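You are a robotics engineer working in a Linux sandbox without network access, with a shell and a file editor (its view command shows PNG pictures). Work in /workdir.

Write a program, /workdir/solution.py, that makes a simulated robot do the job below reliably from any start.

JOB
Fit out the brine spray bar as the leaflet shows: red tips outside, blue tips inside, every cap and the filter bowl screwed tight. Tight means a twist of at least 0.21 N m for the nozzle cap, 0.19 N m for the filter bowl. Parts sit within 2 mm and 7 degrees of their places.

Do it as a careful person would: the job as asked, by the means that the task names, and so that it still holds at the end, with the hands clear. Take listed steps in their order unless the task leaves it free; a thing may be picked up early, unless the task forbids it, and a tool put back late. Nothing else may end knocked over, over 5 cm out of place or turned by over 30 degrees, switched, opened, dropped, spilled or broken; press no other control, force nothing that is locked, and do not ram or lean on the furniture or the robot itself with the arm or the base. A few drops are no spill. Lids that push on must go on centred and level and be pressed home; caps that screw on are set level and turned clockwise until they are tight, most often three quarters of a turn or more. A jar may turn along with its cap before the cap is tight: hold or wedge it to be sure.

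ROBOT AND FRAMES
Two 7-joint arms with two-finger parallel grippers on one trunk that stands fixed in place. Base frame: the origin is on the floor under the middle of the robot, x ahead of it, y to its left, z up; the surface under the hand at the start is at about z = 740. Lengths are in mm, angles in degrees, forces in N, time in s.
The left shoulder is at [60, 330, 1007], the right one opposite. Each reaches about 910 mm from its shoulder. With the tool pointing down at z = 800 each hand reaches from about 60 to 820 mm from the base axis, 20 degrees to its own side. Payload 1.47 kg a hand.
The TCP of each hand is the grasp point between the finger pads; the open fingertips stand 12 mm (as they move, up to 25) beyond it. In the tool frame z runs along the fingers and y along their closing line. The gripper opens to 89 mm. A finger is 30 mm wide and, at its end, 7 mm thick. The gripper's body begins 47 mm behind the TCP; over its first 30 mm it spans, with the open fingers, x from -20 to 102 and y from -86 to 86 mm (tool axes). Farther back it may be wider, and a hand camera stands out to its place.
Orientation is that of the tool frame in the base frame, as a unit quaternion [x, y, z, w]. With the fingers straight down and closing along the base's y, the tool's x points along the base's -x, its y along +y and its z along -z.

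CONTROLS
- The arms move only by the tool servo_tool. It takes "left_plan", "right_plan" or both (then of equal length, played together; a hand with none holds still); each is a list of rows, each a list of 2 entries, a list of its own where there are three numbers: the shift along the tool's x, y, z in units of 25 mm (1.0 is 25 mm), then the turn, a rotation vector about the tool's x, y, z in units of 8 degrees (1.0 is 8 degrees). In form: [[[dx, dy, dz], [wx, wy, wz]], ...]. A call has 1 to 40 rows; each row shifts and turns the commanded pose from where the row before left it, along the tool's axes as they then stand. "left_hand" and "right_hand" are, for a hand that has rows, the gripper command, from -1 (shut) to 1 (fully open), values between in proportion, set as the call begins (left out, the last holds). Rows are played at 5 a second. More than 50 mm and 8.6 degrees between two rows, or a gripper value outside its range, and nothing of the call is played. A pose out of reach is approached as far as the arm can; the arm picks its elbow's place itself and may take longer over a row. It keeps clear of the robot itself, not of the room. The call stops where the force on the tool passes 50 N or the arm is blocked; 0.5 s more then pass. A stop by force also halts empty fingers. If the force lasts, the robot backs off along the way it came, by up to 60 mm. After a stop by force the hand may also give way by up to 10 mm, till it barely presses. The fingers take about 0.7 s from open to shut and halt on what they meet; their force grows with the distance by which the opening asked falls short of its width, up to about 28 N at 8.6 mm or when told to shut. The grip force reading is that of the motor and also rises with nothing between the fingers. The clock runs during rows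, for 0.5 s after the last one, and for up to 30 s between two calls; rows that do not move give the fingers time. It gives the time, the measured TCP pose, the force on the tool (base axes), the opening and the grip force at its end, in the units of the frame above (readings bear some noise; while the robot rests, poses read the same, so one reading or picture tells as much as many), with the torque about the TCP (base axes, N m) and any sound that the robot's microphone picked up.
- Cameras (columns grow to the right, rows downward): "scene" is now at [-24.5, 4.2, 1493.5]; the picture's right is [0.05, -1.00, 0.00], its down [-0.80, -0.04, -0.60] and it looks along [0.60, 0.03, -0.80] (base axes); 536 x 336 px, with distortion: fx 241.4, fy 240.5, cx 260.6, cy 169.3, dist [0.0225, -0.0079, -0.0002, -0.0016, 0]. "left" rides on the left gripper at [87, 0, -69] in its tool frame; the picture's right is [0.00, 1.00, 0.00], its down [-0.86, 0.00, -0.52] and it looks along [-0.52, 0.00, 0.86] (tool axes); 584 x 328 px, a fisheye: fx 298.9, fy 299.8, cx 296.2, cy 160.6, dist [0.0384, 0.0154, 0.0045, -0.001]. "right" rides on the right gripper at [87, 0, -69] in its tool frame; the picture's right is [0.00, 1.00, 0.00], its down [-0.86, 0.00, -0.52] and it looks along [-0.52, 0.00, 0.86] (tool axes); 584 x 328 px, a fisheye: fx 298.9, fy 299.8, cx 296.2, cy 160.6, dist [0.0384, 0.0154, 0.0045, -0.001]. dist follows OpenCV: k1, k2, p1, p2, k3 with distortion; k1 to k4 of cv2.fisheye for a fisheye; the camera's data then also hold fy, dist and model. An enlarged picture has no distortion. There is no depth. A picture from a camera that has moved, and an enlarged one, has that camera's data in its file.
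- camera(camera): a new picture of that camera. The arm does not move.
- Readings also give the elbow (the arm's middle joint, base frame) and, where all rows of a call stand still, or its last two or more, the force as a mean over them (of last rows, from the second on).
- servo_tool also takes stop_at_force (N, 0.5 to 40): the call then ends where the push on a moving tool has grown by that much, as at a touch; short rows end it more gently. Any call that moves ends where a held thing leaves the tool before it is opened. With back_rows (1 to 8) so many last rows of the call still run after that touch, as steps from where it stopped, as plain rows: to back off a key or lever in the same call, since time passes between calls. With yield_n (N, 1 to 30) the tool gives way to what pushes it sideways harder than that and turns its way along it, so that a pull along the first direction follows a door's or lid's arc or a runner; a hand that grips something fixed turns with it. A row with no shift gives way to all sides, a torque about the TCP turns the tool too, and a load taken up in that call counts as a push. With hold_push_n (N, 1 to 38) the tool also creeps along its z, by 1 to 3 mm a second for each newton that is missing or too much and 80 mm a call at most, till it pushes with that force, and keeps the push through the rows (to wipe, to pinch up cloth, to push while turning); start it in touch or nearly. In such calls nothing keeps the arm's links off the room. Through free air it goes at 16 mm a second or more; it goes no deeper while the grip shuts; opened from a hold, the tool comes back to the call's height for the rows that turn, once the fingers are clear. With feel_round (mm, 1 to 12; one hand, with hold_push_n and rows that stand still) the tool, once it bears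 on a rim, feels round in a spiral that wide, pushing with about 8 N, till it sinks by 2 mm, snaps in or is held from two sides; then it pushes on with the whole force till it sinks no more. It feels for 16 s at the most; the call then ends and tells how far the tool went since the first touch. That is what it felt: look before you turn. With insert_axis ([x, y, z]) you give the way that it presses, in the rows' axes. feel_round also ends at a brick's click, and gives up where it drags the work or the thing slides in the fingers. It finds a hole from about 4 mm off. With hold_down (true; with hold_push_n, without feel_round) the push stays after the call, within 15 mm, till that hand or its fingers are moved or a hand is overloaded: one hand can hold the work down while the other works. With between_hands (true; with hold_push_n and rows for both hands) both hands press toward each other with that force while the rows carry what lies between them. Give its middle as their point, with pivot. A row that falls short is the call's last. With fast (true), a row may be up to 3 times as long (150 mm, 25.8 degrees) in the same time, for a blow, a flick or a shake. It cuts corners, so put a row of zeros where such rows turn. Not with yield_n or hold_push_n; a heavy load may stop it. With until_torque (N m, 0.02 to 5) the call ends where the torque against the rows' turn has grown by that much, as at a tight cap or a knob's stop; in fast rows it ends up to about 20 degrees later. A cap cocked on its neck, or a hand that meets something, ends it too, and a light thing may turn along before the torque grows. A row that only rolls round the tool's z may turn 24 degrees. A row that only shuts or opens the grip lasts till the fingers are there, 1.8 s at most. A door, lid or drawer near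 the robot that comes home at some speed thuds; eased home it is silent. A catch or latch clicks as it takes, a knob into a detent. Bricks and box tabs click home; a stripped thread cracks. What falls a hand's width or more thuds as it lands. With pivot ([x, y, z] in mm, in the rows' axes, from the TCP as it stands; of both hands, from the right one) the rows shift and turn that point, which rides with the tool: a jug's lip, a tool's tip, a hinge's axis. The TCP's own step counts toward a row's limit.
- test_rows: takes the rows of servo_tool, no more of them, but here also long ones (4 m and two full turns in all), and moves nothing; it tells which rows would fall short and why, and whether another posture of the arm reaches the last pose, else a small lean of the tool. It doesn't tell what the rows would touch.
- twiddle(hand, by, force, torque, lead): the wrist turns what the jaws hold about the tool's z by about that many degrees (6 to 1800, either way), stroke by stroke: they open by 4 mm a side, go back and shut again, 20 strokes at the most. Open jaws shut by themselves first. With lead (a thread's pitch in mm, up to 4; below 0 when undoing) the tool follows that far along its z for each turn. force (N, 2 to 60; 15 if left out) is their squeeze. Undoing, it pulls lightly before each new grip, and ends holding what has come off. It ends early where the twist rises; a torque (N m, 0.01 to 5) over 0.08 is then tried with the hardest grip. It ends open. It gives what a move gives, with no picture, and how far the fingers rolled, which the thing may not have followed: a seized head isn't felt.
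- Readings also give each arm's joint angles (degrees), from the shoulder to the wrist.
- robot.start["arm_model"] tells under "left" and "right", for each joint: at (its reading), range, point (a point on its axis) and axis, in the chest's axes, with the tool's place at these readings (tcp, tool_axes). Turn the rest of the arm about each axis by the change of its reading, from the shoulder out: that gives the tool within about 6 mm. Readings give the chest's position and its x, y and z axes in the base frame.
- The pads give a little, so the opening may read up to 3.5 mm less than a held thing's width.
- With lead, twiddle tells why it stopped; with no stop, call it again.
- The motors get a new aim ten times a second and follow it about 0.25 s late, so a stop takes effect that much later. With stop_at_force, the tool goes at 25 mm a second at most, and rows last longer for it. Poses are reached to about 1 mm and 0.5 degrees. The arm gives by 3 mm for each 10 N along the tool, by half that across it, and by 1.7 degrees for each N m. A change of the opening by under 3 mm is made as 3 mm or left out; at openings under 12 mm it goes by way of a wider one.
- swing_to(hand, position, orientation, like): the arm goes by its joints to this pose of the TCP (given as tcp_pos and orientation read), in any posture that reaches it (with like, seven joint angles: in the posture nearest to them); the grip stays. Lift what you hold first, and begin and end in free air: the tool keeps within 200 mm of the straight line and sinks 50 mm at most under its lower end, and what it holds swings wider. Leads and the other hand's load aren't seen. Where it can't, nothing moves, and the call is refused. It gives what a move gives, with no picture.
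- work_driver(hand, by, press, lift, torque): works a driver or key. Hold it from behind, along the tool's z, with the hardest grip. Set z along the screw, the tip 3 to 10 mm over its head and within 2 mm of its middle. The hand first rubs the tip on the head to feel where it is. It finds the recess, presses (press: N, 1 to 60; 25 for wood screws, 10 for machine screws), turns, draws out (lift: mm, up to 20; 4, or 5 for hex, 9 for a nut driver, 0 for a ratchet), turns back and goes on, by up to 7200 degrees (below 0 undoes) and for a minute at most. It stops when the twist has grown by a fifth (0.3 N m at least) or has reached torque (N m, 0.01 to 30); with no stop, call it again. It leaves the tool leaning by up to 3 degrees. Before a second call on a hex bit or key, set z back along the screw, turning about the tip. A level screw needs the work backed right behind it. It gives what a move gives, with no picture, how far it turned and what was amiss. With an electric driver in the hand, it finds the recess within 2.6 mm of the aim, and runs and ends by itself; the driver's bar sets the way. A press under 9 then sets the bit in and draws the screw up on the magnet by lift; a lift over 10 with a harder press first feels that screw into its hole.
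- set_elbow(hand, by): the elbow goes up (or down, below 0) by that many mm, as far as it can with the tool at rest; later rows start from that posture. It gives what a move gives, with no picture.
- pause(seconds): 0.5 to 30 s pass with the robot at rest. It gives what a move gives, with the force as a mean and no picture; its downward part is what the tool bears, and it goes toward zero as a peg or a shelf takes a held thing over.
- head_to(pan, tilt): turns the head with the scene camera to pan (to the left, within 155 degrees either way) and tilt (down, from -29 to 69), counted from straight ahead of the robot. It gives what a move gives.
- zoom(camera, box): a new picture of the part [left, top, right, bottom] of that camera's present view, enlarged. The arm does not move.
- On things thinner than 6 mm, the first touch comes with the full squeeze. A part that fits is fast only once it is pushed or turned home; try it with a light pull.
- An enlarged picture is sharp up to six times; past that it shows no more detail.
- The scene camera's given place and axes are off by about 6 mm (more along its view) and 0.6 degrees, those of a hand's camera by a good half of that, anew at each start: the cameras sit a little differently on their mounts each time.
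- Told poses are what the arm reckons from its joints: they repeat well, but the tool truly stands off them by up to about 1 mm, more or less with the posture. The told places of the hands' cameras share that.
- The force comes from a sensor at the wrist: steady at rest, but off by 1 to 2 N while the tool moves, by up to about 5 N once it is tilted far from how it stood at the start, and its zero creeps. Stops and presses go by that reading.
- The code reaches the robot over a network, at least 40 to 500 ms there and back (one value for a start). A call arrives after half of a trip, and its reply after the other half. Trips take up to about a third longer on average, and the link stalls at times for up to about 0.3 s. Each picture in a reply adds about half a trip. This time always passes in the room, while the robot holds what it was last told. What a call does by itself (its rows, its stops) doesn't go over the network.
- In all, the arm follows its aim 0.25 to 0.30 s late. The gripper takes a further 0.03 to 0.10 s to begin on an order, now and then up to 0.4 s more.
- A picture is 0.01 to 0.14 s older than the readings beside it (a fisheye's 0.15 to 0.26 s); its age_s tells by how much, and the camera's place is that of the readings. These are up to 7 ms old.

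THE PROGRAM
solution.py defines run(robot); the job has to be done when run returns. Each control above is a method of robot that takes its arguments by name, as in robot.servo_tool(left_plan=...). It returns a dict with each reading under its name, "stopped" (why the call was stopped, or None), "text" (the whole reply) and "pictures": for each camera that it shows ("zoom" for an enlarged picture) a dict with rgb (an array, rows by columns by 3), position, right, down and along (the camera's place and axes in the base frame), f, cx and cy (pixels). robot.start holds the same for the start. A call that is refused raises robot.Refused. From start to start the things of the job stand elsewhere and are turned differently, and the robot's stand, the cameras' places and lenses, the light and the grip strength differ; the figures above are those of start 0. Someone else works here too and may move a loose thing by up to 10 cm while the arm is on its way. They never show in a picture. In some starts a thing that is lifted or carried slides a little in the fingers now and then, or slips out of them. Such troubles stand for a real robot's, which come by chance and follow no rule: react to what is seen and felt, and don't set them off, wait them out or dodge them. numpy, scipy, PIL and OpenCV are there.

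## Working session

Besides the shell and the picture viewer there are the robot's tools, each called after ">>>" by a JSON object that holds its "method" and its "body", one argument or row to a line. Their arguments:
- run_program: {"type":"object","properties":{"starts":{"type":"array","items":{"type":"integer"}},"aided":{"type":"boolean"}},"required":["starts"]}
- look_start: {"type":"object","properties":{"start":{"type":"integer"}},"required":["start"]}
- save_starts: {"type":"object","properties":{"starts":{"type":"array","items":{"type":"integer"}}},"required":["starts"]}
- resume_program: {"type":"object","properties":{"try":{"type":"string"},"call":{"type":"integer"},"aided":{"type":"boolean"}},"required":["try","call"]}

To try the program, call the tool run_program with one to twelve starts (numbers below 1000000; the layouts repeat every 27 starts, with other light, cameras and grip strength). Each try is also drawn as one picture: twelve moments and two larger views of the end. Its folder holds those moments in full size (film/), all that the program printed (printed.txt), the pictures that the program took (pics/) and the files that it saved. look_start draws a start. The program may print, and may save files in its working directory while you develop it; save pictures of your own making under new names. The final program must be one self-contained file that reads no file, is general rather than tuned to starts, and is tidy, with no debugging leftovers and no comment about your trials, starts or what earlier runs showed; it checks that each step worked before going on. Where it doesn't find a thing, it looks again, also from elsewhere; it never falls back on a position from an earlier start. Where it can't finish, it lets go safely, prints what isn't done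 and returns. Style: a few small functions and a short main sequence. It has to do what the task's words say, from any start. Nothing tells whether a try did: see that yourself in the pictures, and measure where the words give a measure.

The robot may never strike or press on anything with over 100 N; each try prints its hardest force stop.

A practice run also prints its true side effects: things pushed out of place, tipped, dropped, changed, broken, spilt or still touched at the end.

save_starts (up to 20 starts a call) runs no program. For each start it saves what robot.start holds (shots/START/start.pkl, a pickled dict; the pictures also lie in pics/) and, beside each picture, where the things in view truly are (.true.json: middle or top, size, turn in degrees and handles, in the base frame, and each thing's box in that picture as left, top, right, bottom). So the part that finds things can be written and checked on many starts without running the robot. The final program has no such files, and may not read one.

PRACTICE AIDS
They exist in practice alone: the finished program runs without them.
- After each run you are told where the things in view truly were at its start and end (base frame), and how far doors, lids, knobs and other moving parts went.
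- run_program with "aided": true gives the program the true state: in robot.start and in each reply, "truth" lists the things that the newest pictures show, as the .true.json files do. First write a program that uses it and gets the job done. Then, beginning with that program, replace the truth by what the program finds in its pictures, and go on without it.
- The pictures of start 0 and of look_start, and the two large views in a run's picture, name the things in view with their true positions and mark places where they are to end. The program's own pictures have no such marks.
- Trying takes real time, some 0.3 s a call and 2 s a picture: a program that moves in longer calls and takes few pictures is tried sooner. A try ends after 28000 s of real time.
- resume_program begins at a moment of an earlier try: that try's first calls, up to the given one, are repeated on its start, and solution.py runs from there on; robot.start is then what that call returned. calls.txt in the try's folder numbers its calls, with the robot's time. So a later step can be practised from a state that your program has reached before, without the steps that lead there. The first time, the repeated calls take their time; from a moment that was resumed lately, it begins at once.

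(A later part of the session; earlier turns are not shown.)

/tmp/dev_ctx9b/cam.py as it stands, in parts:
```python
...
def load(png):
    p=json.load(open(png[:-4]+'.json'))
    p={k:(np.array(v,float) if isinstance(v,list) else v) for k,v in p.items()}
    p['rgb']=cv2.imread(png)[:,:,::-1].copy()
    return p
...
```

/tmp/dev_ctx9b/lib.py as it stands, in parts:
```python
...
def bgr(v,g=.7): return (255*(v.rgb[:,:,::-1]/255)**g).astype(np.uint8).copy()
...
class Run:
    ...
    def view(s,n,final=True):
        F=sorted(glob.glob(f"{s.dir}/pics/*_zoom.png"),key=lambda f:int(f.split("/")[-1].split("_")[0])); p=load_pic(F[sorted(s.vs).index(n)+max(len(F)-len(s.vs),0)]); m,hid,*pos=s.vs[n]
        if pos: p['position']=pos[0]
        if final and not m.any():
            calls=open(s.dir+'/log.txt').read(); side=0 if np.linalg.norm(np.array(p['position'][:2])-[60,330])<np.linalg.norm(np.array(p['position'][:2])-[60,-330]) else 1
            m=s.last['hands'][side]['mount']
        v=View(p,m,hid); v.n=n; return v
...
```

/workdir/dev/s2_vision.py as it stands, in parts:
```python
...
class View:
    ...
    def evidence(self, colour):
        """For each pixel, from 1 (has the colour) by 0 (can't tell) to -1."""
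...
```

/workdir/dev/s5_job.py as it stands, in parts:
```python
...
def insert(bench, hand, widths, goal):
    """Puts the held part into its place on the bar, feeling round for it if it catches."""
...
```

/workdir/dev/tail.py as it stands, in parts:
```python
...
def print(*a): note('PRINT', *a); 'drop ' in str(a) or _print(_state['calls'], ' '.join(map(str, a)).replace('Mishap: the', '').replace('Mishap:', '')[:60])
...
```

>>> {"method": "run_program", "body": {
  "starts": [55,70,61,63,64,65,66,67]
}}

```text
start 55: the program ran to its end; ended at 1706 s after 861 calls; force stops 0; side effects: none; picture: runs/040_start55/film.png
truly, at the start (base frame, mm): tip strainer middle [540.0, 299.0, 754.0], turned 165.0 degrees; red spray tip middle [569.0, -284.0, 749.0], turned 118.0 degrees; tip strainer middle [421.0, 57.0, 754.0], turned 48.0 degrees; blue spray tip middle [646.0, -429.0, 749.0], turned 135.0 degrees; tip strainer middle [642.0, -107.0, 754.0], turned -122.0 degrees; blue spray tip middle [538.0, -17.0, 749.0], turned 111.0 degrees; tip strainer middle [747.0, 346.0, 754.0], turned -146.0 degrees; red spray tip middle [539.0, 58.0, 749.0], turned 109.0 degrees; filter screen middle [634.0, 15.0, 770.0], turned 131.0 degrees; nozzle cap middle [567.0, 212.0, 748.0], turned 7.0 degrees; nozzle cap middle [426.0, 221.0, 748.0], turned 66.0 degrees; nozzle cap middle [399.0, -59.0, 748.0], turned 27.0 degrees; nozzle cap middle [499.0, -97.0, 748.0], turned -101.0 degrees; filter bowl middle [623.0, 307.0, 765.0], turned -47.0 degrees; strainer block middle [490.0, 170.0, 749.0], turned -90.0 degrees
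truly, at the end (base frame, mm): tip strainer middle [600.0, -5.0, 802.0], turned 144.0 degrees; red spray tip middle [600.0, -165.0, 825.0], turned 102.0 degrees; tip strainer middle [600.0, -85.0, 802.0], turned 34.0 degrees; blue spray tip middle [600.0, -5.0, 825.0], turned 127.0 degrees; tip strainer middle [600.0, -165.0, 802.0], turned -120.0 degrees; blue spray tip middle [600.0, -85.0, 825.0], turned 69.0 degrees; tip strainer middle [601.0, 75.0, 802.0], turned -144.0 degrees; red spray tip middle [600.0, 75.0, 824.0], turned 97.0 degrees; filter screen middle [601.0, 170.0, 822.0], turned 136.0 degrees; nozzle cap middle [600.0, -5.0, 814.0], turned 177.0 degrees; nozzle cap middle [600.0, 75.0, 814.0], turned -130.0 degrees; nozzle cap middle [600.0, -85.0, 814.0], turned -156.0 degrees; nozzle cap middle [600.0, -165.0, 814.0], turned 79.0 degrees; filter bowl middle [600.0, 170.0, 826.0], turned 106.0 degrees
331  blue tip is not between the fingers.

start 70: the program ran to its end; ended at 3861 s after 1841 calls; force stops 0; side effects: none; picture: runs/040_start70/film.png
truly, at the start (base frame, mm): tip strainer middle [690.0, 461.0, 754.0], turned -15.0 degrees; red spray tip middle [743.0, 262.0, 749.0], turned -177.0 degrees; tip strainer middle [749.0, 107.0, 754.0], turned 7.0 degrees; blue spray tip middle [628.0, -92.0, 749.0], turned -39.0 degrees; tip strainer middle [475.0, 55.0, 754.0], turned 60.0 degrees; blue spray tip middle [625.0, -298.0, 749.0], turned -49.0 degrees; tip strainer middle [763.0, 322.0, 754.0], turned 153.0 degrees; red spray tip middle [533.0, -153.0, 749.0], turned 98.0 degrees; filter screen middle [655.0, 53.0, 770.0], turned -29.0 degrees; nozzle cap middle [629.0, 527.0, 748.0], turned 17.0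 degrees; nozzle cap middle [763.0, 386.0, 748.0], turned 54.0 degrees; nozzle cap middle [840.0, -147.0, 748.0], turned -178.0 degrees; nozzle cap middle [596.0, -201.0, 748.0], turned 93.0 degrees; filter bowl middle [671.0, 290.0, 765.0], turned 70.0 degrees; strainer block middle [590.0, 220.0, 749.0], turned -90.0 degrees
truly, at the end (base frame, mm): tip strainer middle [700.0, 125.0, 802.0], turned -40.0 degrees; red spray tip middle [700.0, 125.0, 825.0], turned -179.0 degrees; tip strainer middle [700.0, -36.0, 802.0], turned -18.0 degrees; blue spray tip middle [700.0, 45.0, 825.0], turned -44.0 degrees; tip strainer middle [700.0, -115.0, 802.0], turned -150.0 degrees; blue spray tip middle [700.0, -35.0, 825.0], turned -44.0 degrees; tip strainer middle [700.0, 44.0, 802.0], turned 122.0 degrees; red spray tip middle [700.0, -115.0, 825.0], turned 83.0 degrees; filter screen middle [700.0, 220.0, 822.0], turned -16.0 degrees; nozzle cap middle [700.0, 125.0, 814.0], turned 149.0 degrees; nozzle cap middle [700.0, 45.0, 814.0], turned -125.0 degrees; nozzle cap middle [700.0, -35.0, 814.0], turned 74.0 degrees; nozzle cap middle [700.0, -115.0, 814.0], turned -46.0 degrees; filter bowl middle [700.0, 220.0, 834.0], turned -11.0 degrees
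270  red tip is not between the fingers.
682  fingers met something on the way to the filter bowl.
712  fingers met something on the way to the filter bowl.
769  no filter bowl was found.
887  filter bowl does not sit in its place.
953  no filter screen was found.
1015  no filter screen was found.
1076  no filter screen was found.
1137  no filter screen was found.
1200  no filter screen was found.
1262  no filter screen was found.
1323  no filter screen was found.
1384  no filter screen was found.
1446  no filter screen was found.
1509  no filter screen was found.
1570  no filter screen was found.
1631  no filter screen was found.
1692  no filter screen was found.
1756  no filter screen was found.
1817  no filter screen was found.
1841 Not done: fit filter screen, fit filter bowl, tighten filter

start 61: the program ran to its end; ended at 1523 s after 755 calls; force stops 0; side effects: none; picture: runs/040_start61/film.png
truly, at the start (base frame, mm): tip strainer middle [644.0, -32.0, 754.0], turned -131.0 degrees; red spray tip middle [642.0, -411.0, 749.0], turned -146.0 degrees; tip strainer middle [375.0, -19.0, 754.0], turned 70.0 degrees; blue spray tip middle [605.0, -340.0, 749.0], turned -75.0 degrees; tip strainer middle [563.0, -68.0, 754.0], turned 140.0 degrees; blue spray tip middle [568.0, -361.0, 749.0], turned -20.0 degrees; tip strainer middle [444.0, -294.0, 754.0], turned 83.0 degrees; red spray tip middle [442.0, -429.0, 749.0], turned 104.0 degrees; filter screen middle [382.0, 238.0, 770.0], turned -82.0 degrees; nozzle cap middle [664.0, 286.0, 748.0], turned 43.0 degrees; nozzle cap middle [579.0, 223.0, 748.0], turned -101.0 degrees; nozzle cap middle [468.0, -344.0, 748.0], turned -9.0 degrees; nozzle cap middle [525.0, -119.0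, 748.0], turned 175.0 degrees; filter bowl middle [475.0, -200.0, 765.0], turned 99.0 degrees; strainer block middle [490.0, 70.0, 749.0], turned -90.0 degrees
truly, at the end (base frame, mm): tip strainer middle [599.0, -25.0, 802.0], turned -135.0 degrees; red spray tip middle [600.0, -25.0, 825.0], turned -157.0 degrees; tip strainer middle [600.0, -185.0, 802.0], turned 76.0 degrees; blue spray tip middle [600.0, -106.0, 825.0], turned -96.0 degrees; tip strainer middle [601.0, -105.0, 802.0], turned 145.0 degrees; blue spray tip middle [600.0, -185.0, 825.0], turned -33.0 degrees; tip strainer middle [600.0, -266.0, 802.0], turned 65.0 degrees; red spray tip middle [600.0, -265.0, 825.0], turned 94.0 degrees; filter screen middle [601.0, 70.0, 822.0], turned -82.0 degrees; nozzle cap middle [600.0, -25.0, 814.0], turned -171.0 degrees; nozzle cap middle [600.0, -105.0, 814.0], turned 75.0 degrees; nozzle cap middle [600.0, -265.0, 814.0], turned 179.0 degrees; nozzle cap middle [600.0, -185.0, 814.0], turned -50.0 degrees; filter bowl middle [600.0, 70.0, 826.0], turned -66.0 degrees

start 63: the program ran to its end; ended at 1617 s after 865 calls; force stops 0; side effects: none; picture: runs/040_start63/film.png
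truly, at the start (base frame, mm): tip strainer middle [514.0, 7.0, 754.0], turned 147.0 degrees; red spray tip middle [731.0, -356.0, 749.0], turned -88.0 degrees; tip strainer middle [447.0, 81.0, 754.0], turned 52.0 degrees; blue spray tip middle [440.0, -237.0, 749.0], turned 134.0 degrees; tip strainer middle [719.0, 247.0, 754.0], turned -37.0 degrees; blue spray tip middle [750.0, -165.0, 749.0], turned 31.0 degrees; tip strainer middle [445.0, 145.0, 754.0], turned 84.0 degrees; red spray tip middle [544.0, -370.0, 749.0], turned 31.0 degrees; filter screen middle [478.0, -61.0, 770.0], turned -15.0 degrees; nozzle cap middle [649.0, 310.0, 748.0], turned -62.0 degrees; nozzle cap middle [485.0, 287.0, 748.0], turned 38.0 degrees; nozzle cap middle [733.0, -76.0, 748.0], turned -128.0 degrees; nozzle cap middle [493.0, -237.0, 748.0], turned -65.0 degrees; filter bowl middle [571.0, -142.0, 765.0], turned 28.0 degrees; strainer block middle [540.0, 120.0, 749.0], turned -90.0 degrees
truly, at the end (base frame, mm): tip strainer middle [650.0, -215.0, 802.0], turned 144.0 degrees; red spray tip middle [650.0, 25.0, 825.0], turned -100.0 degrees; tip strainer middle [650.0, -55.0, 802.0], turned 54.0 degrees; blue spray tip middle [650.0, -55.0, 825.0], turned 116.0 degrees; tip strainer middle [650.0, -135.0, 802.0], turned -101.0 degrees; tip strainer middle [650.0, 25.0, 802.0], turned 65.0 degrees; red spray tip middle [650.0, -215.0, 825.0], turned 14.0 degrees; filter screen middle [651.0, 120.0, 822.0], turned -15.0 degrees; nozzle cap middle [650.0, 25.0, 814.0], turned 113.0 degrees; nozzle cap middle [650.0, -55.0, 814.0], turned -132.0 degrees; nozzle cap middle [650.0, -135.0, 814.0], turned 51.0 degrees; nozzle cap middle [650.0, -215.0, 814.0],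 turned 121.0 degrees; filter bowl middle [650.0, 120.0, 826.0], turned -115.0 degrees
280  red tip is not between the fingers.

start 64: the program ran to its end; ended at 1598 s after 810 calls; force stops 0; side effects: none; picture: runs/040_start64/film.png
truly, at the start (base frame, mm): tip strainer middle [432.0, 383.0, 754.0], turned 149.0 degrees; red spray tip middle [329.0, -226.0, 749.0], turned 4.0 degrees; tip strainer middle [529.0, 67.0, 754.0], turned -33.0 degrees; blue spray tip middle [413.0, -101.0, 749.0], turned 13.0 degrees; tip strainer middle [541.0, 260.0, 754.0], turned -149.0 degrees; blue spray tip middle [320.0, -80.0, 749.0], turned 48.0 degrees; tip strainer middle [521.0, 322.0, 754.0], turned -93.0 degrees; red spray tip middle [450.0, -345.0, 749.0], turned -37.0 degrees; filter screen middle [526.0, -18.0, 770.0], turned -65.0 degrees; nozzle cap middle [239.0, 163.0, 748.0], turned -50.0 degrees; nozzle cap middle [233.0, 383.0, 748.0], turned 156.0 degrees; nozzle cap middle [384.0, -48.0, 748.0], turned 0.0 degrees; nozzle cap middle [533.0, -334.0, 748.0], turned 24.0 degrees; filter bowl middle [320.0, 62.0, 765.0], turned -3.0 degrees; strainer block middle [340.0, 220.0, 749.0], turned -90.0 degrees; leaflet middle [688.0, 1.0, 873.0], turned -83.0 degrees
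truly, at the end (base frame, mm): tip strainer middle [450.0, 125.0, 802.0], turned 141.0 degrees; red spray tip middle [450.0, 125.0, 825.0], turned 17.0 degrees; tip strainer middle [450.0, -116.0, 802.0], turned -18.0 degrees; blue spray tip middle [450.0, -35.0, 825.0], turned -16.0 degrees; tip strainer middle [450.0, -36.0, 802.0], turned -125.0 degrees; blue spray tip middle [450.0, 45.0, 825.0], turned 53.0 degrees; tip strainer middle [451.0, 45.0, 802.0], turned -109.0 degrees; red spray tip middle [450.0, -116.0, 825.0], turned -46.0 degrees; filter screen middle [450.0, 220.0, 822.0], turned -63.0 degrees; nozzle cap middle [450.0, 45.0, 814.0], turned 64.0 degrees; nozzle cap middle [450.0, 125.0, 814.0], turned -36.0 degrees; nozzle cap middle [450.0, -35.0, 814.0], turned -142.0 degrees; nozzle cap middle [450.0, -115.0, 814.0], turned -170.0 degrees; filter bowl middle [450.0, 220.0, 826.0], turned -95.0 degrees

start 65: the program ran to its end; ended at 1947 s after 883 calls; force stops 0; side effects: none; picture: runs/040_start65/film.png
truly, at the start (base frame, mm): tip strainer middle [633.0, 267.0, 754.0], turned -168.0 degrees; red spray tip middle [650.0, 168.0, 749.0], turned -37.0 degrees; tip strainer middle [492.0, 154.0, 754.0], turned 160.0 degrees; blue spray tip middle [378.0, 21.0, 749.0], turned -159.0 degrees; tip strainer middle [380.0, -28.0, 754.0], turned 175.0 degrees; blue spray tip middle [388.0, -133.0, 749.0], turned -45.0 degrees; tip strainer middle [614.0, -199.0, 754.0], turned -14.0 degrees; red spray tip middle [322.0, 8.0, 749.0], turned -24.0 degrees; filter screen middle [616.0, 24.0, 770.0], turned 54.0 degrees; nozzle cap middle [547.0, 235.0, 748.0], turned 17.0 degrees; nozzle cap middle [367.0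, 215.0, 748.0], turned -20.0 degrees; nozzle cap middle [481.0, -154.0, 748.0], turned -114.0 degrees; nozzle cap middle [499.0, -98.0, 748.0], turned -177.0 degrees; filter bowl middle [384.0, 343.0, 765.0], turned -72.0 degrees; strainer block middle [440.0, 170.0, 749.0], turned -90.0 degrees; leaflet middle [759.0, -78.0, 873.0], turned -92.0 degrees
truly, at the end (base frame, mm): tip strainer middle [551.0, 75.0, 802.0], turned 177.0 degrees; red spray tip middle [550.0, 75.0, 825.0], turned -63.0 degrees; tip strainer middle [550.0, -5.0, 802.0], turned 146.0 degrees; blue spray tip middle [550.0, -5.0, 825.0], turned -159.0 degrees; tip strainer middle [550.0, -86.0, 802.0], turned 163.0 degrees; blue spray tip middle [550.0, -85.0, 825.0], turned -57.0 degrees; tip strainer middle [550.0, -165.0, 802.0], turned 34.0 degrees; red spray tip middle [550.0, -166.0, 825.0], turned -41.0 degrees; filter screen middle [550.0, 170.0, 822.0], turned 44.0 degrees; nozzle cap middle [550.0, 75.0, 814.0], turned 103.0 degrees; nozzle cap middle [550.0, -5.0, 814.0], turned -154.0 degrees; nozzle cap middle [550.0, -165.0, 814.0], turned 53.0 degrees; nozzle cap middle [550.0, -85.0, 814.0], turned -41.0 degrees; filter bowl middle [550.0, 170.0, 826.0], turned 63.0 degrees
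176  strainer is not between the fingers.

start 66: the program ran to its end; ended at 1476 s after 718 calls; force stops 0; side effects: none; picture: runs/040_start66/film.png
truly, at the start (base frame, mm): red spray tip middle [285.0, -654.0, 749.0], turned -48.0 degrees; tip strainer middle [511.0, -413.0, 754.0], turned 164.0 degrees; blue spray tip middle [473.0, -304.0, 749.0], turned -170.0 degrees; tip strainer middle [477.0, -355.0, 754.0], turned -33.0 degrees; blue spray tip middle [428.0, -719.0, 749.0], turned -49.0 degrees; tip strainer middle [825.0, -167.0, 754.0], turned 6.0 degrees; red spray tip middle [574.0, -454.0, 749.0], turned -68.0 degrees; filter screen middle [809.0, -433.0, 770.0], turned 20.0 degrees; nozzle cap middle [660.0, -138.0, 748.0], turned -134.0 degrees; nozzle cap middle [691.0, -190.0, 748.0], turned -69.0 degrees; nozzle cap middle [375.0, -740.0, 748.0], turned 69.0 degrees; nozzle cap middle [303.0, -567.0, 748.0], turned -146.0 degrees; filter bowl middle [382.0, -416.0, 765.0], turned 120.0 degrees; strainer block middle [608.0, -297.0, 749.0], turned -135.0 degrees
truly, at the end (base frame, mm): red spray tip middle [449.0, -612.0, 825.0], turned -50.0 degrees; tip strainer middle [505.0, -555.0, 802.0], turned 162.0 degrees; blue spray tip middle [562.0, -498.0, 825.0], turned -171.0 degrees; tip strainer middle [562.0, -499.0, 802.0], turned -34.0 degrees; blue spray tip middle [506.0, -555.0, 825.0], turned -53.0 degrees; tip strainer middle [449.0, -612.0, 802.0], turned 8.0 degrees; red spray tip middle [619.0, -442.0, 825.0], turned -104.0 degrees; filter screen middle [686.0, -375.0, 822.0], turned 15.0 degrees; nozzle cap middle [619.0, -442.0, 814.0], turned 47.0 degrees; nozzle cap middle [562.0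, -499.0, 814.0], turned 145.0 degrees; nozzle cap middle [449.0, -612.0, 814.0], turned -96.0 degrees; nozzle cap middle [506.0, -555.0, 814.0], turned 89.0 degrees; filter bowl middle [686.0, -375.0, 826.0], turned -72.0 degrees

start 67: the program ran to its end; ended at 1705 s after 858 calls; force stops 0; side effects: none; picture: runs/040_start67/film.png
truly, at the start (base frame, mm): tip strainer middle [732.0, 249.0, 754.0], turned 54.0 degrees; red spray tip middle [487.0, -72.0, 749.0], turned 154.0 degrees; tip strainer middle [375.0, 321.0, 754.0], turned -142.0 degrees; blue spray tip middle [544.0, -203.0, 749.0], turned 42.0 degrees; tip strainer middle [391.0, -70.0, 754.0], turned 61.0 degrees; blue spray tip middle [372.0, -29.0, 749.0], turned -82.0 degrees; tip strainer middle [380.0, 76.0, 754.0], turned 15.0 degrees; red spray tip middle [611.0, -20.0, 749.0], turned 104.0 degrees; filter screen middle [583.0, 198.0, 770.0], turned 110.0 degrees; nozzle cap middle [593.0, 279.0, 748.0], turned 137.0 degrees; nozzle cap middle [604.0, 387.0, 748.0], turned 101.0 degrees; nozzle cap middle [453.0, -264.0, 748.0], turned 120.0 degrees; nozzle cap middle [523.0, 77.0, 748.0], turned -111.0 degrees; filter bowl middle [327.0, 159.0, 765.0], turned 79.0 degrees; strainer block middle [440.0, 220.0, 749.0], turned -90.0 degrees
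truly, at the end (base frame, mm): tip strainer middle [550.0, 45.0, 802.0], turned 60.0 degrees; red spray tip middle [550.0, -115.0, 825.0], turned 127.0 degrees; tip strainer middle [550.0, 125.0, 802.0], turned -154.0 degrees; blue spray tip middle [550.0, -35.0, 825.0], turned 33.0 degrees; tip strainer middle [550.0, -115.0, 802.0], turned 55.0 degrees; blue spray tip middle [550.0, 45.0, 825.0], turned -90.0 degrees; tip strainer middle [551.0, -35.0, 802.0], turned 3.0 degrees; red spray tip middle [550.0, 125.0, 825.0], turned 98.0 degrees; filter screen middle [550.0, 220.0, 822.0], turned 110.0 degrees; nozzle cap middle [550.0, 45.0, 814.0], turned 15.0 degrees; nozzle cap middle [550.0, 125.0, 814.0], turned -51.0 degrees; nozzle cap middle [550.0, -115.0, 814.0], turned -38.0 degrees; nozzle cap middle [550.0, -35.0, 814.0], turned 78.0 degrees; filter bowl middle [550.0, 220.0, 826.0], turned -106.0 degrees
194  strainer is no longer where it was.
304  red tip is not between the fingers.
```

```bash
cd /workdir; W=230 dev/lg 040_start70 665 900 "detect|park|elbow|unfold|^ *<" | head -130
```

```text
 667 1406 stopped: in row 2 (right hand): the torque grew by the amount asked; the com 
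 667 1406 move -> True at [699.7 -114.3 824. 217.6 0.2 0.2] w31.7 F[-2.1, -0.5, 0.5] Tz-0.11 q[16, 50, 5, 67, -4, 63, -17] e1155 
 670 1410 refine V670 <cap [699.31, -114.57, 814.0] t0.0 b0 s0.00> -> <cap [699.44, -114.86, 814.44] t0.9 b148 s0.87> 
 670 1410 inspect right cap 335 -> True 
 670 1410 <screw -> True 
 670 1410 > work (stand up, filter bowl, None)
 673 1420 choose_grasp <filter bowl [669.5, 291.77, 765.4] t94.0 b70 s0.77> None -> (G[left [676.5 311.2 774.2 250.1 0. -30. ] rel252 (65, 48) held[-13.5 0. 18. ] c23], Goal[[499.5 -20.7] None 0]) (3.6s)
 674 1422 > look_at left [676.5 311.2 774.2 250.1 0. -30. ] <filter bowl [669.5, 291.77, 765.4] t94.0 b70 s0.77>
 676 1428 <look_at -> <filter bowl [669.5, 291.77, 765.4] t94.0 b70 s0.77> 
 677 1428 choose_grasp <filter bowl [669.5, 291.77, 765.4] t94.0 b70 s0.77> None -> (G[left [676.5 311.2 774.2 250.1 0. -30. ] rel252 (65, 48) held[-13.5 0. 18. ] c22], Goal[[499.5 -20.7] None 0]) (3.4s)
 677 1428 > take G[left [676.5 311.2 774.2 250.1 0. -30. ] rel252 (65, 48) held[-13.5 0. 18. ] c22]
 682 1444 stopped: in row 8 (left hand): the force on the tool changed by as much as w 
 682 1444 ! take Trouble('the fingers met something on the way to the filter bowl')
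 682 1444 ! work Trouble('the fingers met something on the way to the filter bowl')
 682 1444 PRINT Mishap: the fingers met something on the way to the filter bowl.
 682 1444 > recover (stand up, filter bowl, None)
 684 1451 > take_stock 
 698 1480 place_fixture -> F[[859.8 152.3] -99.4] 
 698 1480 place_fixture -> F[[589.8 218.8] 90.0] 
 698 1480 <take_stock -> None 
 698 1480 > work (stand up, filter bowl, None)
 701 1493 choose_grasp <filter bowl [671.23, 289.25, 765.4] t94.0 b74 s0.88> None -> (G[left [665.2 302.3 781.6 74.1 -30. 64. ] rel77 (68, 48) held[-12. 0. 18.] c28], Goal[[499.5 -20.7] None 0]) (5.0s)
 702 1495 > look_at left [665.2 302.3 781.6 74.1 -30. 64. ] <filter bowl [671.23, 289.25, 765.4] t94.0 b74 s0.88>
 705 1505 <look_at -> <filter bowl [671.23, 289.25, 765.4] t94.0 b74 s0.88> 
 706 1505 choose_grasp <filter bowl [671.23, 289.25, 765.4] t94.0 b74 s0.88> None -> (G[left [677.1 310. 767. 74.1 0. 52. ] rel76 (65, 48) held[12. 0. 18.] c26], Goal[[499.5 -20.7] None 0]) (4.6s)
 706 1505 > take G[left [677.1 310. 767. 74.1 0. 52. ] rel76 (65, 48) held[12. 0. 18.] c26]
 712 1523 stopped: in row 8 (left hand): the force on the tool changed by as much as w 
 712 1523 ! take Trouble('the fingers met something on the way to the filter bowl')
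 712 1523 ! work Trouble('the fingers met something on the way to the filter bowl')
 712 1523 PRINT Mishap: the fingers met something on the way to the filter bowl.
 712 1523 > recover (stand up, filter bowl, None)
 714 1531 > take_stock 
 729 1565 place_fixture -> F[[1121.3 -391.7] -91.4] 
 729 1565 place_fixture -> F[[589.8 217.3] 90.0] 
 729 1565 <take_stock -> None 
 729 1565 > work (stand up, filter bowl, None)
 769 1641 ! work Trouble('no filter bowl was found')
 769 1641 PRINT Mishap: no filter bowl was found.
 769 1641 > recover (stand up, filter bowl, None)
 771 1646 > take_stock 
 785 1675 place_fixture -> F[[859.8 157.3] -100.4] 
 785 1675 place_fixture -> F[[589.8 218.8] 90.0] 
 785 1675 <take_stock -> None 
 785 1675 > work (stand up, filter bowl, None)
 788 1688 choose_grasp <filter bowl [669.65, 291.34, 765.4] t94.0 b70 s0.77> None -> (G[left [663. 302.5 782.7 70.1 -30. 56. ] rel73 (68, 48) held[-12. 0. 18.] c27], Goal[[499.5 -20.7] None 0]) (5.1s)
 789 1690 > look_at left [663. 302.5 782.7 70.1 -30. 56. ] <filter bowl [669.65, 291.34, 765.4] t94.0 b70 s0.77>
 792 1700 <look_at -> <filter bowl [669.65, 291.34, 765.4] t94.0 b70 s0.77> 
 793 1700 choose_grasp <filter bowl [669.65, 291.34, 765.4] t94.0 b70 s0.77> None -> (G[left [663. 302.5 782.7 70.1 -30. 56. ] rel73 (68, 48) held[-12. 0. 18.] c26], Goal[[499.5 -20.7] None 0]) (5.6s)
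 793 1700 > take G[left [663. 302.5 782.7 70.1 -30. 56. ] rel73 (68, 48) held[-12. 0. 18.] c26]
 800 1720 refine V800 <filter bowl [669.65, 291.34, 765.4] t94.0 b70 s0.77> -> <filter bowl [671.13, 290.79, 765.4] t94.0 b71 s0.75> 
 800 1720 refine V800 <filter bowl [671.13, 290.79, 765.4] t94.0 b71 s0.75> -> <filter bowl [671.05, 291.04, 766.08] t94.0 b71 s0.82> 
 804 1724 settle [664.5 301.9 782.7 70.1 -30. 56. ] -> None at [664. 301.2 782.3 70.1 -30. 56.1] w68.0 F[0.6, 1.2, 0.3] Tz-0.11 q[-18, 57, 3, 76, 55, 81, -169] e1124 
 805 1726 grip 0 -> None w49.7 gf28.5 
 807 1730 > set_down left (68, 48) Goal[[499.5 -20.7] None 0]
 810 1740 refine V810 <filter bowl [500.1, -20.82, 813.18] t0.2 b-125 s0.75> -> <filter bowl [499.98, -21.29, 812.82] t0.4 b-158 s0.87> 
 810 1740 examine_load -> None <filter bowl [-11.67, 0.04, 17.26] t143.3 b180 s0.87>[-0.598, 0.004, -0.802] 
 813 1745 feel [496.2 -40.1 786.9 80. 0.2 -36.7] -> False at [497.1 -40.5 785.7 79.9 0.4 -36.8] w49.7 F[0.6, 0.9, -0.5] Tz0.02 q[71, 57, -32, 72, -2, 80, -53] e1128 
 814 1747 stopped: in row 7 (left hand): the force on the tool changed by as much as w 
 814 1747 feel [496.2 -40.1 776.9 80. 0.2 -36.7] -> True at [496.7 -40.5 782.5 80.1 0.6 -37. ] w49.7 F[0.6, 0.8, -0.2] Tz0.03 q[71, 58, -32, 71, -2, 80, -53] e1125 
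 816 1750 > look_at left [496.2 -40.1 780.9 80. 0.2 -36.7] <filter bowl [499.98, -21.06, 775.75] t0.5 b-51 s0.87>
 819 1754 <look_at -> <filter bowl [499.98, -21.06, 775.75] t0.5 b-51 s0.87> 
 819 1754 > work (stand up, filter bowl, None)
 819 1754 > work (fit, filter screen, 0)
 820 1754 choose_grasp <filter screen [654.08, 53.32, 770.0] t0.0 b-99 s0.64> 0 -> (G[left [648.4 51.3 791. 19.9 0. 0. ] rel45 (37, 24) held[-6. 0. 21.] c1], Goal[[700.1 219.5] 0 0.0]) 
 821 1756 > look_at left [648.4 51.3 791. 19.9 0. 0. ] <filter screen [654.08, 53.32, 770.0] t0.0 b-99 s0.64>
 824 1761 <look_at -> <filter screen [654.08, 53.32, 770.0] t0.0 b-99 s0.64> 
 825 1761 choose_grasp <filter screen [654.08, 53.32, 770.0] t0.0 b-99 s0.64> 0 -> (G[left [648.4 51.3 791. 19.9 0. 0. ] rel45 (37, 24) held[-6. 0. 21.] c1], Goal[[700.1 219.5] 0 0.0]) 
 825 1761 > take G[left [648.4 51.3 791. 19.9 0. 0. ] rel45 (37, 24) held[-6. 0. 21.] c1]
 831 1772 refine V831 <filter screen [654.08, 53.32, 770.0] t0.0 b-99 s0.64> -> <filter screen [656.02, 53.56, 769.98] t0.2 b-162 s0.80> 
 831 1772 refine V831 <filter screen [656.02, 53.56, 769.98] t0.2 b-162 s0.80> -> <filter screen [656.13, 53.58, 769.96] t0.2 b-163 s0.78> 
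 835 1777 settle [650.4 51.5 791. 19.9 0. 0. ] -> None at [650.2 51.8 791.6 19.9 0.1 0.3] w36.4 F[1.0, 1.2, -0.2] Tz-0.02 q[35, 48, -14, 77, 12, 57, -142] e1164 
 836 1778 grip 0 -> None w24.5 gf28.1 
 838 1782 > insert left (37, 24) Goal[[700.1 219.5] 0 0.0]
 841 1788 refine V841 <filter screen [699.95, 219.1, 885.25] t0.2 b92 s0.80> -> <filter screen [700.0, 219.15, 885.26] t0.1 b59 s0.77> 
 841 1788 examine_load -> None <filter screen [-6.15, -0.0, 21.54] t179.9 b-127 s0.77>[-0.001, -0.001, -1.0] 
 843 1793 feel [696.1 214.8 860.5 50. -0.1 -0.1] -> False at [696.8 214.6 860.1 50.2 -0.1 0. ] w24.5 F[0.4, 1.4, -0.2] Tz-0.02 q[26, 43, -23, 76, 17, 64, -129] e1188 
 847 1797 settle [696.1 214.8 856.5 50. -0.1 -0.1] -> None at [695.1 215.1 856.6 49.7 -0.1 0. ] w24.5 F[0.8, 1.2, -0.3] Tz-0.04 q[26, 43, -23, 77, 17, 64, -129] e1189 
 848 1800 feel [696.1 214.8 841.5 50. -0.1 -0.1] -> False at [696.3 215.2 843.3 50.2 -0. -0.1] w24.5 F[0.2, 2.1, 3.2] Tz-0.02 q[26, 44, -22, 77, 18, 62, -129] e1185 
 851 1803 refine V851 <filter screen [700.09, 219.46, 822.0] t0.0 b0 s0.00> -> <filter screen [700.05, 219.58, 822.05] t0.6 b-152 s0.98> 
 851 1803 inspect left filter screen 0 -> True 
 851 1803 > work (fit, filter bowl, 0)
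 852 1803 choose_grasp <filter bowl [499.98, -21.06, 775.75] t0.5 b-51 s0.87> 0 -> (G[left [499.9 -20.9 768. 49.9 0. 0. ] rel88 (66, 53) held[0. -0.2 -7.8] c2], Goal[[700.1 219.5] 0 0.0]) 
 853 1806 > look_at left [499.9 -20.9 768. 49.9 0. 0. ] <filter bowl [499.98, -21.06, 775.75] t0.5 b-51 s0.87>
 856 1811 <look_at -> <filter bowl [499.98, -21.06, 775.75] t0.5 b-51 s0.87> 
 857 1811 choose_grasp <filter bowl [499.98, -21.06, 775.75] t0.5 b-51 s0.87> 0 -> (G[left [499.9 -20.9 768. 49.9 0. 0. ] rel88 (66, 53) held[0. -0.2 -7.8] c2], Goal[[700.1 219.5] 0 0.0]) 
 857 1811 > take G[left [499.9 -20.9 768. 49.9 0. 0. ] rel88 (66, 53) held[0. -0.2 -7.8] c2]
 863 1823 refine V863 <filter bowl [499.98, -21.06, 775.75] t0.5 b-51 s0.87> -> <filter bowl [500.31, -22.02, 775.75] t0.5 b-51 s0.93> 
 863 1823 refine V863 <filter bowl [500.31, -22.02, 775.75] t0.5 b-51 s0.93> -> <filter bowl [500.26, -22.11, 776.08] t0.5 b-50 s0.95> 
 867 1828 settle [500.2 -21.9 768. 49.9 0. 0. ] -> None at [500.5 -21.9 768.8 49.8 0.1 0.3] w66.2 F[0.4, 1.1, -0.2] Tz-0.02 q[55, 35, -18, 105, 16, 42, -102] e1219 
 868 1830 grip 0 -> None w53.6 gf27.4 
 870 1833 > insert left (66, 53) Goal[[700.1 219.5] 0 0.0]
 873 1841 refine V873 <filter bowl [699.11, 219.4, 894.75] t0.2 b-70 s0.93> -> <filter bowl [699.25, 219.54, 894.75] t0.2 b-87 s0.96> 
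 873 1841 examine_load -> None <filter bowl [-0.03, -0.14, -7.15] t179.7 b13 s0.96>[0.005, 0.001, -1.0] 
 875 1846 feel [700. 219.3 839.8 110. 0.1 0.3] -> False at [699.1 219.5 839.8 110.1 0.1 0.1] w53.6 F[0.6, 1.0, -0.2] Tz-0.03 q[32, 47, -32, 76, 26, 64, -74] e1174 
 879 1851 settle [700. 219.3 835.8 110. 0.1 0.3] -> None at [700.3 219.1 835.5 110.1 0.2 0.5] w53.6 F[0.8, 0.9, -0.3] Tz-0.04 q[31, 47, -32, 76, 26, 64, -74] e1172 
 880 1853 feel [700. 219.3 825.3 110. 0.1 0.3] -> False at [700.3 219.2 827.5 110.1 0.2 0.3] w53.6 F[-1.6, 1.4, 3.2] Tz-0.03 q[31, 48, -32, 76, 26, 63, -74] e1169 
 883 1856 refine V883 <filter bowl [700.09, 219.46, 834.5] t0.0 b0 s0.00> -> <filter bowl [700.06, 219.37, 835.0] t0.1 b-22 s0.96> 
 887 1866 refine V887 <filter bowl [700.09, 219.46, 834.5] t0.0 b0 s0.00> -> <filter bowl [700.01, 219.6, 835.23] t0.1 b-137 s0.88> 
 887 1866 refine V887 <filter bowl [700.09, 219.46, 834.5] t0.0 b0 s0.00> -> <filter bowl [700.21, 221.46, 837.31] t2.6 b81 s0.99> 
 887 1866 inspect left filter bowl 0 -> False (1.3s)
 887 1866 ! work Trouble('the filter bowl does not sit in its place')
 887 1866 PRINT Mishap: the filter bowl does not sit in its place.
 887 1866 > recover (fit, filter bowl, 0)
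 893 1885 refine V893 <filter bowl [700.09, 219.46, 834.5] t0.0 b0 s0.00> -> <filter bowl [700.2, 219.41, 835.16] t0.1 b93 s0.93> 
 893 1885 refine V893 <filter bowl [700.09, 219.46, 826.0] t0.0 b0 s0.00> -> <filter bowl [699.92, 219.17, 832.55] t1.4 b-86 s0.70> 
 895 1890 refine V895 <filter bowl [700.09, 219.46, 834.5] t0.0 b0 s0.00> -> <filter bowl [699.91, 219.59, 835.1] t0.4 b-117 s0.87> 
 895 1890 refine V895 <filter bowl [700.09, 219.46, 826.0] t0.0 b0 s0.00> -> <filter bowl [700.19, 219.41, 828.75] t3.2 b54 s0.62> 
 895 1890 refine V895 <filter bowl [700.09, 219.46, 834.5] t0.0 b0 s0.00> -> <filter bowl [700.04, 221.67, 837.35] t2.5 b83 s0.99> 
 895 1890 inspect left filter bowl 0 -> False (1.3s)
 897 1893 refine V897 <filter screen [700.09, 219.46, 822.0] t0.0 b0 s0.00> -> <filter screen [700.09, 219.46, 822.0] t0.0 b0 s0.00> 
 899 1898 refine V899 <filter screen [700.09, 219.46, 822.0] t0.0 b0 s0.00> -> <filter screen [700.09, 219.46, 822.0] t0.0 b0 s0.00> 
 899 1898 refine V899 <filter screen [700.09, 219.46, 822.0] t0.0 b0 s0.00> -> <filter screen [700.09, 219.46, 822.0] t0.0 b0 s0.00> 
 899 1898 inspect left filter screen 0 -> False 
 899 1898 > take_stock 
```

```bash
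cd /workdir && cat > /tmp/v4.py <<'EOF'
import sys; sys.path.insert(0,'dev')
from lib import *
r=Run(sys.argv[1]); ims=[]; ev=[]
for n in map(int,sys.argv[3:]):
    v=r.view(n); ims.append(cv2.resize(bgr(v,1),(250,250),interpolation=cv2.INTER_AREA)); e=v.evidence(sys.argv[2]); t=v.evidence('table')
    ev.append(cv2.resize(np.dstack([e>0,t>0,e>0]).astype(np.uint8)*200,(250,250),interpolation=cv2.INTER_AREA))
    logs=np.log(cv2.GaussianBlur(v.rgb,(0,0),.8)+6); print(n,'tint',np.round([(logs[...,0]-logs[...,1]-v.a).mean(),(logs[...,2]-logs[...,1]-v.b).mean(),(logs.max(2)-v.value).mean()],3))
k=5; pad=[ims[0]*0]*(-len(ims)%k); ims+=pad; ev+=pad
cv2.imwrite('v/a.png',np.vstack([np.hstack(x[i:i+k]) for i in range(0,len(ims),k) for x in (ims,ev)]))
EOF
rm -f v/a.png; python3 /tmp/v4.py 040_start70 grey 676 705 792 800 819 856 883 887 893 895
```

```text
676 tint [-0.02 -0.22  5.07]
705 tint [-0.11 -0.14  5.  ]
792 tint [-0.11 -0.14  5.  ]
800 tint [-0.11 -0.14  5.  ]
819 tint [-0.11 -0.14  5.  ]
856 tint [-0.11 -0.14  5.  ]
883 tint [-0.11 -0.14  5.  ]
887 tint [-0.11 -0.14  5.  ]
893 tint [-0.11 -0.14  5.  ]
895 tint [-0.11 -0.14  5.  ]
```

View /workdir/v/a.png

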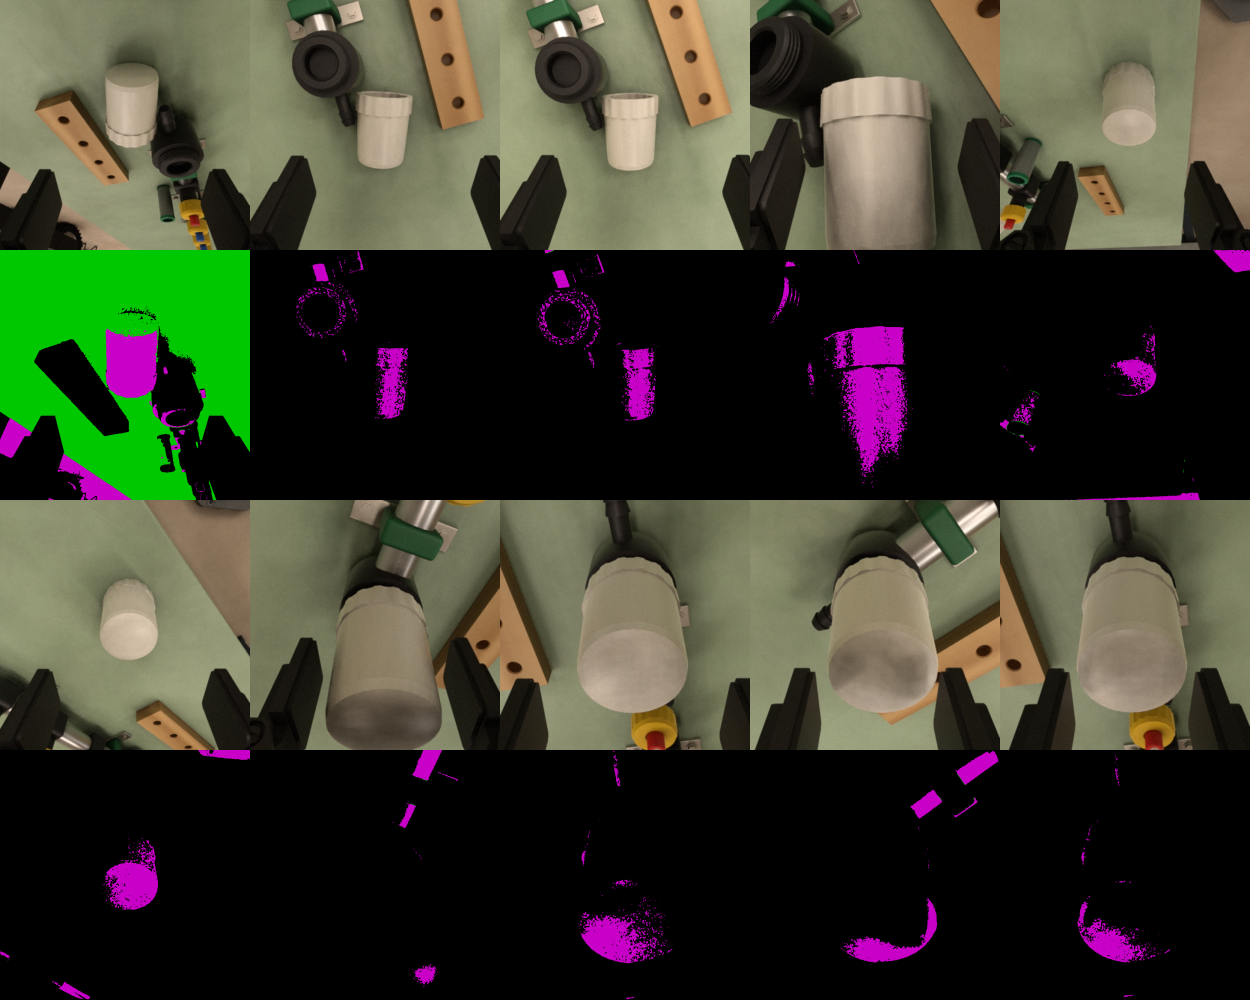

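```bash
cd /workdir && cat > /tmp/s1.py <<'EOF'
import sys; sys.path.insert(0,'dev')
from lib import *
for d in sorted(glob.glob('runs/03[6-9]_*')+glob.glob('runs/04*')+glob.glob('runs/02[0-9]_*'))[int(sys.argv[1])::2]:
    F=sorted(glob.glob(d+'/pics/*_zoom.png'),key=lambda f:int(f.split("/")[-1].split("_")[0]))
    if len(F)<60: continue
    out={}
    for f in F[:110:2]:
        j=json.load(open(f[:-4]+'.json')); im=cv2.imread(f)[::3,::3,::-1].astype(np.float32)
        logs=np.log(cv2.GaussianBlur(im,(0,0),.8)+6); a,b,v=logs[...,0]-logs[...,1],logs[...,2]-logs[...,1],logs.max(2)
        t=(a+b<-.16)&(a+b>-.6)&(abs(a-b)<.45)&(v>4.1)
        if t.mean()>.1: out.setdefault(j.get('of',j.get('camera','?')) if 0 else ('L' if j['position'][1]>150 else 'R' if j['position'][1]<-200 else '-'),[]).append([np.median((a+b)[t]),np.median((a-b)[t]),np.median(v[t])])
    print(d[5:],' | '.join(f"{k} n{len(x):2d} sum {np.median(x,0)[0]:.2f} ±{np.std(x,0)[0]:.2f} diff {np.median(x,0)[1]:5.2f} ±{np.std(x,0)[1]:.2f} v {np.median(x,0)[2]:.2f} ±{np.std(x,0)[2]:.2f}" for k,x in sorted(out.items()) if k!='-'),flush=True)
EOF
export OMP_NUM_THREADS=1; (python3 /tmp/s1.py 0 > /tmp/o1 & python3 /tmp/s1.py 1 > /tmp/o2; wait); cat /tmp/o1 /tmp/o2 | sort
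```

```text
036_start35 L n44 sum -0.23 ±0.01 diff  0.02 ±0.01 v 5.09 ±0.13 | R n 2 sum -0.25 ±0.01 diff  0.13 ±0.01 v 5.00 ±0.07
036_start37 L n18 sum -0.24 ±0.01 diff -0.06 ±0.01 v 4.93 ±0.13 | R n 2 sum -0.24 ±0.00 diff -0.04 ±0.01 v 4.81 ±0.18
036_start38 L n16 sum -0.24 ±0.02 diff  0.03 ±0.02 v 5.00 ±0.22 | R n 4 sum -0.25 ±0.01 diff  0.03 ±0.00 v 5.08 ±0.16
036_start41 L n 8 sum -0.28 ±0.01 diff  0.08 ±0.00 v 4.92 ±0.14 | R n15 sum -0.30 ±0.01 diff  0.02 ±0.01 v 4.68 ±0.14
036_start42 L n15 sum -0.25 ±0.01 diff  0.10 ±0.01 v 5.01 ±0.14 | R n 7 sum -0.25 ±0.02 diff  0.14 ±0.01 v 4.96 ±0.17
036_start44 L n 8 sum -0.23 ±0.01 diff  0.14 ±0.01 v 5.07 ±0.11 | R n14 sum -0.27 ±0.01 diff  0.02 ±0.01 v 4.97 ±0.16
036_start45 L n 6 sum -0.27 ±0.00 diff  0.04 ±0.00 v 5.12 ±0.05 | R n16 sum -0.27 ±0.01 diff  0.03 ±0.01 v 4.97 ±0.10
037_start27 L n10 sum -0.23 ±0.01 diff  0.04 ±0.01 v 5.03 ±0.12 | R n 8 sum -0.24 ±0.02 diff  0.06 ±0.02 v 5.04 ±0.25
037_start28 L n15 sum -0.24 ±0.02 diff  0.09 ±0.01 v 4.95 ±0.15 | R n 4 sum -0.26 ±0.03 diff  0.09 ±0.01 v 4.82 ±0.27
037_start29 L n 8 sum -0.24 ±0.01 diff  0.11 ±0.01 v 5.11 ±0.18 | R n16 sum -0.26 ±0.01 diff -0.01 ±0.00 v 5.07 ±0.09
037_start30 L n 7 sum -0.23 ±0.01 diff  0.05 ±0.00 v 5.12 ±0.04 | R n20 sum -0.25 ±0.01 diff  0.08 ±0.01 v 4.92 ±0.15
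037_start31 L n 3 sum -0.26 ±0.00 diff -0.08 ±0.00 v 5.05 ±0.04 | R n22 sum -0.27 ±0.01 diff -0.07 ±0.01 v 5.00 ±0.14
037_start33 L n10 sum -0.31 ±0.02 diff  0.03 ±0.00 v 5.00 ±0.15 | R n11 sum -0.26 ±0.01 diff  0.09 ±0.01 v 4.72 ±0.07
037_start35 L n 4 sum -0.22 ±0.02 diff  0.01 ±0.01 v 5.18 ±0.19 | R n10 sum -0.25 ±0.01 diff  0.12 ±0.01 v 4.99 ±0.19
037_start43 L n14 sum -0.23 ±0.02 diff -0.03 ±0.01 v 5.11 ±0.16 | R n 4 sum -0.24 ±0.01 diff -0.04 ±0.00 v 5.13 ±0.04
038_start32 L n13 sum -0.27 ±0.01 diff  0.09 ±0.01 v 5.07 ±0.09 | R n 8 sum -0.24 ±0.01 diff  0.08 ±0.01 v 4.93 ±0.14
038_start33 L n 8 sum -0.31 ±0.01 diff  0.03 ±0.00 v 5.09 ±0.12 | R n16 sum -0.26 ±0.01 diff  0.09 ±0.01 v 4.70 ±0.07
038_start34 L n 3 sum -0.25 ±0.00 diff  0.03 ±0.00 v 5.19 ±0.02 | R n23 sum -0.26 ±0.01 diff  0.02 ±0.01 v 5.03 ±0.11
038_start36 L n 7 sum -0.24 ±0.02 diff -0.09 ±0.01 v 5.18 ±0.16 | R n11 sum -0.28 ±0.01 diff -0.02 ±0.00 v 4.96 ±0.10
038_start39 R n36 sum -0.28 ±0.02 diff -0.01 ±0.01 v 4.94 ±0.07
038_start40 L n16 sum -0.24 ±0.02 diff -0.00 ±0.01 v 4.95 ±0.20 | R n 4 sum -0.24 ±0.01 diff  0.05 ±0.00 v 4.96 ±0.05
038_start46 L n 9 sum -0.22 ±0.02 diff  0.04 ±0.01 v 5.00 ±0.19 | R n 5 sum -0.23 ±0.02 diff  0.01 ±0.01 v 4.93 ±0.19
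038_start60 L n 8 sum -0.24 ±0.01 diff -0.02 ±0.00 v 5.20 ±0.12 | R n11 sum -0.20 ±0.01 diff  0.02 ±0.01 v 5.05 ±0.08
038_start62 L n 8 sum -0.20 ±0.01 diff  0.04 ±0.01 v 5.05 ±0.11 | R n10 sum -0.21 ±0.01 diff  0.04 ±0.01 v 4.90 ±0.20
038_start70 L n18 sum -0.27 ±0.02 diff  0.22 ±0.01 v 4.94 ±0.14 | R n 4 sum -0.29 ±0.01 diff  0.15 ±0.00 v 5.06 ±0.03
039_start33 L n 7 sum -0.31 ±0.02 diff  0.03 ±0.01 v 5.07 ±0.13 | R n 9 sum -0.26 ±0.01 diff  0.09 ±0.01 v 4.54 ±0.17
039_start34 L n 5 sum -0.25 ±0.01 diff  0.03 ±0.00 v 5.18 ±0.07 | R n17 sum -0.26 ±0.01 diff  0.02 ±0.00 v 5.02 ±0.10
039_start54 L n10 sum -0.25 ±0.01 diff  0.00 ±0.01 v 5.08 ±0.15 | R n11 sum -0.25 ±0.02 diff  0.01 ±0.02 v 4.95 ±0.21
039_start55 L n14 sum -0.28 ±0.02 diff  0.01 ±0.01 v 5.09 ±0.18 | R n 7 sum -0.29 ±0.02 diff  0.07 ±0.02 v 5.00 ±0.22
039_start56 L n10 sum -0.24 ±0.01 diff -0.04 ±0.01 v 5.16 ±0.12 | R n11 sum -0.23 ±0.01 diff -0.01 ±0.00 v 5.05 ±0.05
039_start57 L n 6 sum -0.19 ±0.02 diff -0.05 ±0.03 v 5.10 ±0.07 | R n19 sum -0.23 ±0.01 diff -0.14 ±0.02 v 4.99 ±0.09
039_start58 L n 2 sum -0.20 ±0.00 diff -0.01 ±0.00 v 5.05 ±0.01 | R n17 sum -0.25 ±0.01 diff -0.11 ±0.01 v 5.01 ±0.14
039_start59 L n15 sum -0.27 ±0.01 diff  0.04 ±0.01 v 5.05 ±0.06 | R n 7 sum -0.26 ±0.01 diff  0.01 ±0.00 v 4.73 ±0.09
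040_start55 L n14 sum -0.28 ±0.02 diff  0.02 ±0.01 v 5.11 ±0.16 | R n 5 sum -0.28 ±0.01 diff  0.06 ±0.02 v 5.02 ±0.07
040_start61 L n 5 sum -0.24 ±0.01 diff  0.07 ±0.00 v 4.78 ±0.07 | R n15 sum -0.23 ±0.01 diff  0.09 ±0.01 v 4.91 ±0.06
040_start63 L n13 sum -0.27 ±0.01 diff  0.05 ±0.01 v 5.10 ±0.14 | R n11 sum -0.26 ±0.01 diff  0.13 ±0.01 v 4.93 ±0.13
040_start64 L n17 sum -0.26 ±0.01 diff  0.09 ±0.01 v 4.92 ±0.13 | R n 5 sum -0.28 ±0.01 diff  0.10 ±0.01 v 4.93 ±0.09
040_start65 L n13 sum -0.25 ±0.03 diff  0.01 ±0.02 v 4.93 ±0.17 | R n10 sum -0.23 ±0.02 diff  0.07 ±0.02 v 5.14 ±0.18
040_start66 L n 1 sum -0.33 ±0.00 diff -0.34 ±0.00 v 5.05 ±0.00 | R n37 sum -0.22 ±0.02 diff  0.05 ±0.01 v 5.01 ±0.10
040_start67 L n17 sum -0.29 ±0.02 diff  0.08 ±0.01 v 4.88 ±0.14 | R n 3 sum -0.31 ±0.01 diff  0.08 ±0.01 v 4.86 ±0.18
040_start70 L n19 sum -0.27 ±0.02 diff  0.22 ±0.01 v 4.93 ±0.12 | R n 3 sum -0.28 ±0.00 diff  0.15 ±0.00 v 5.05 ±0.04
```

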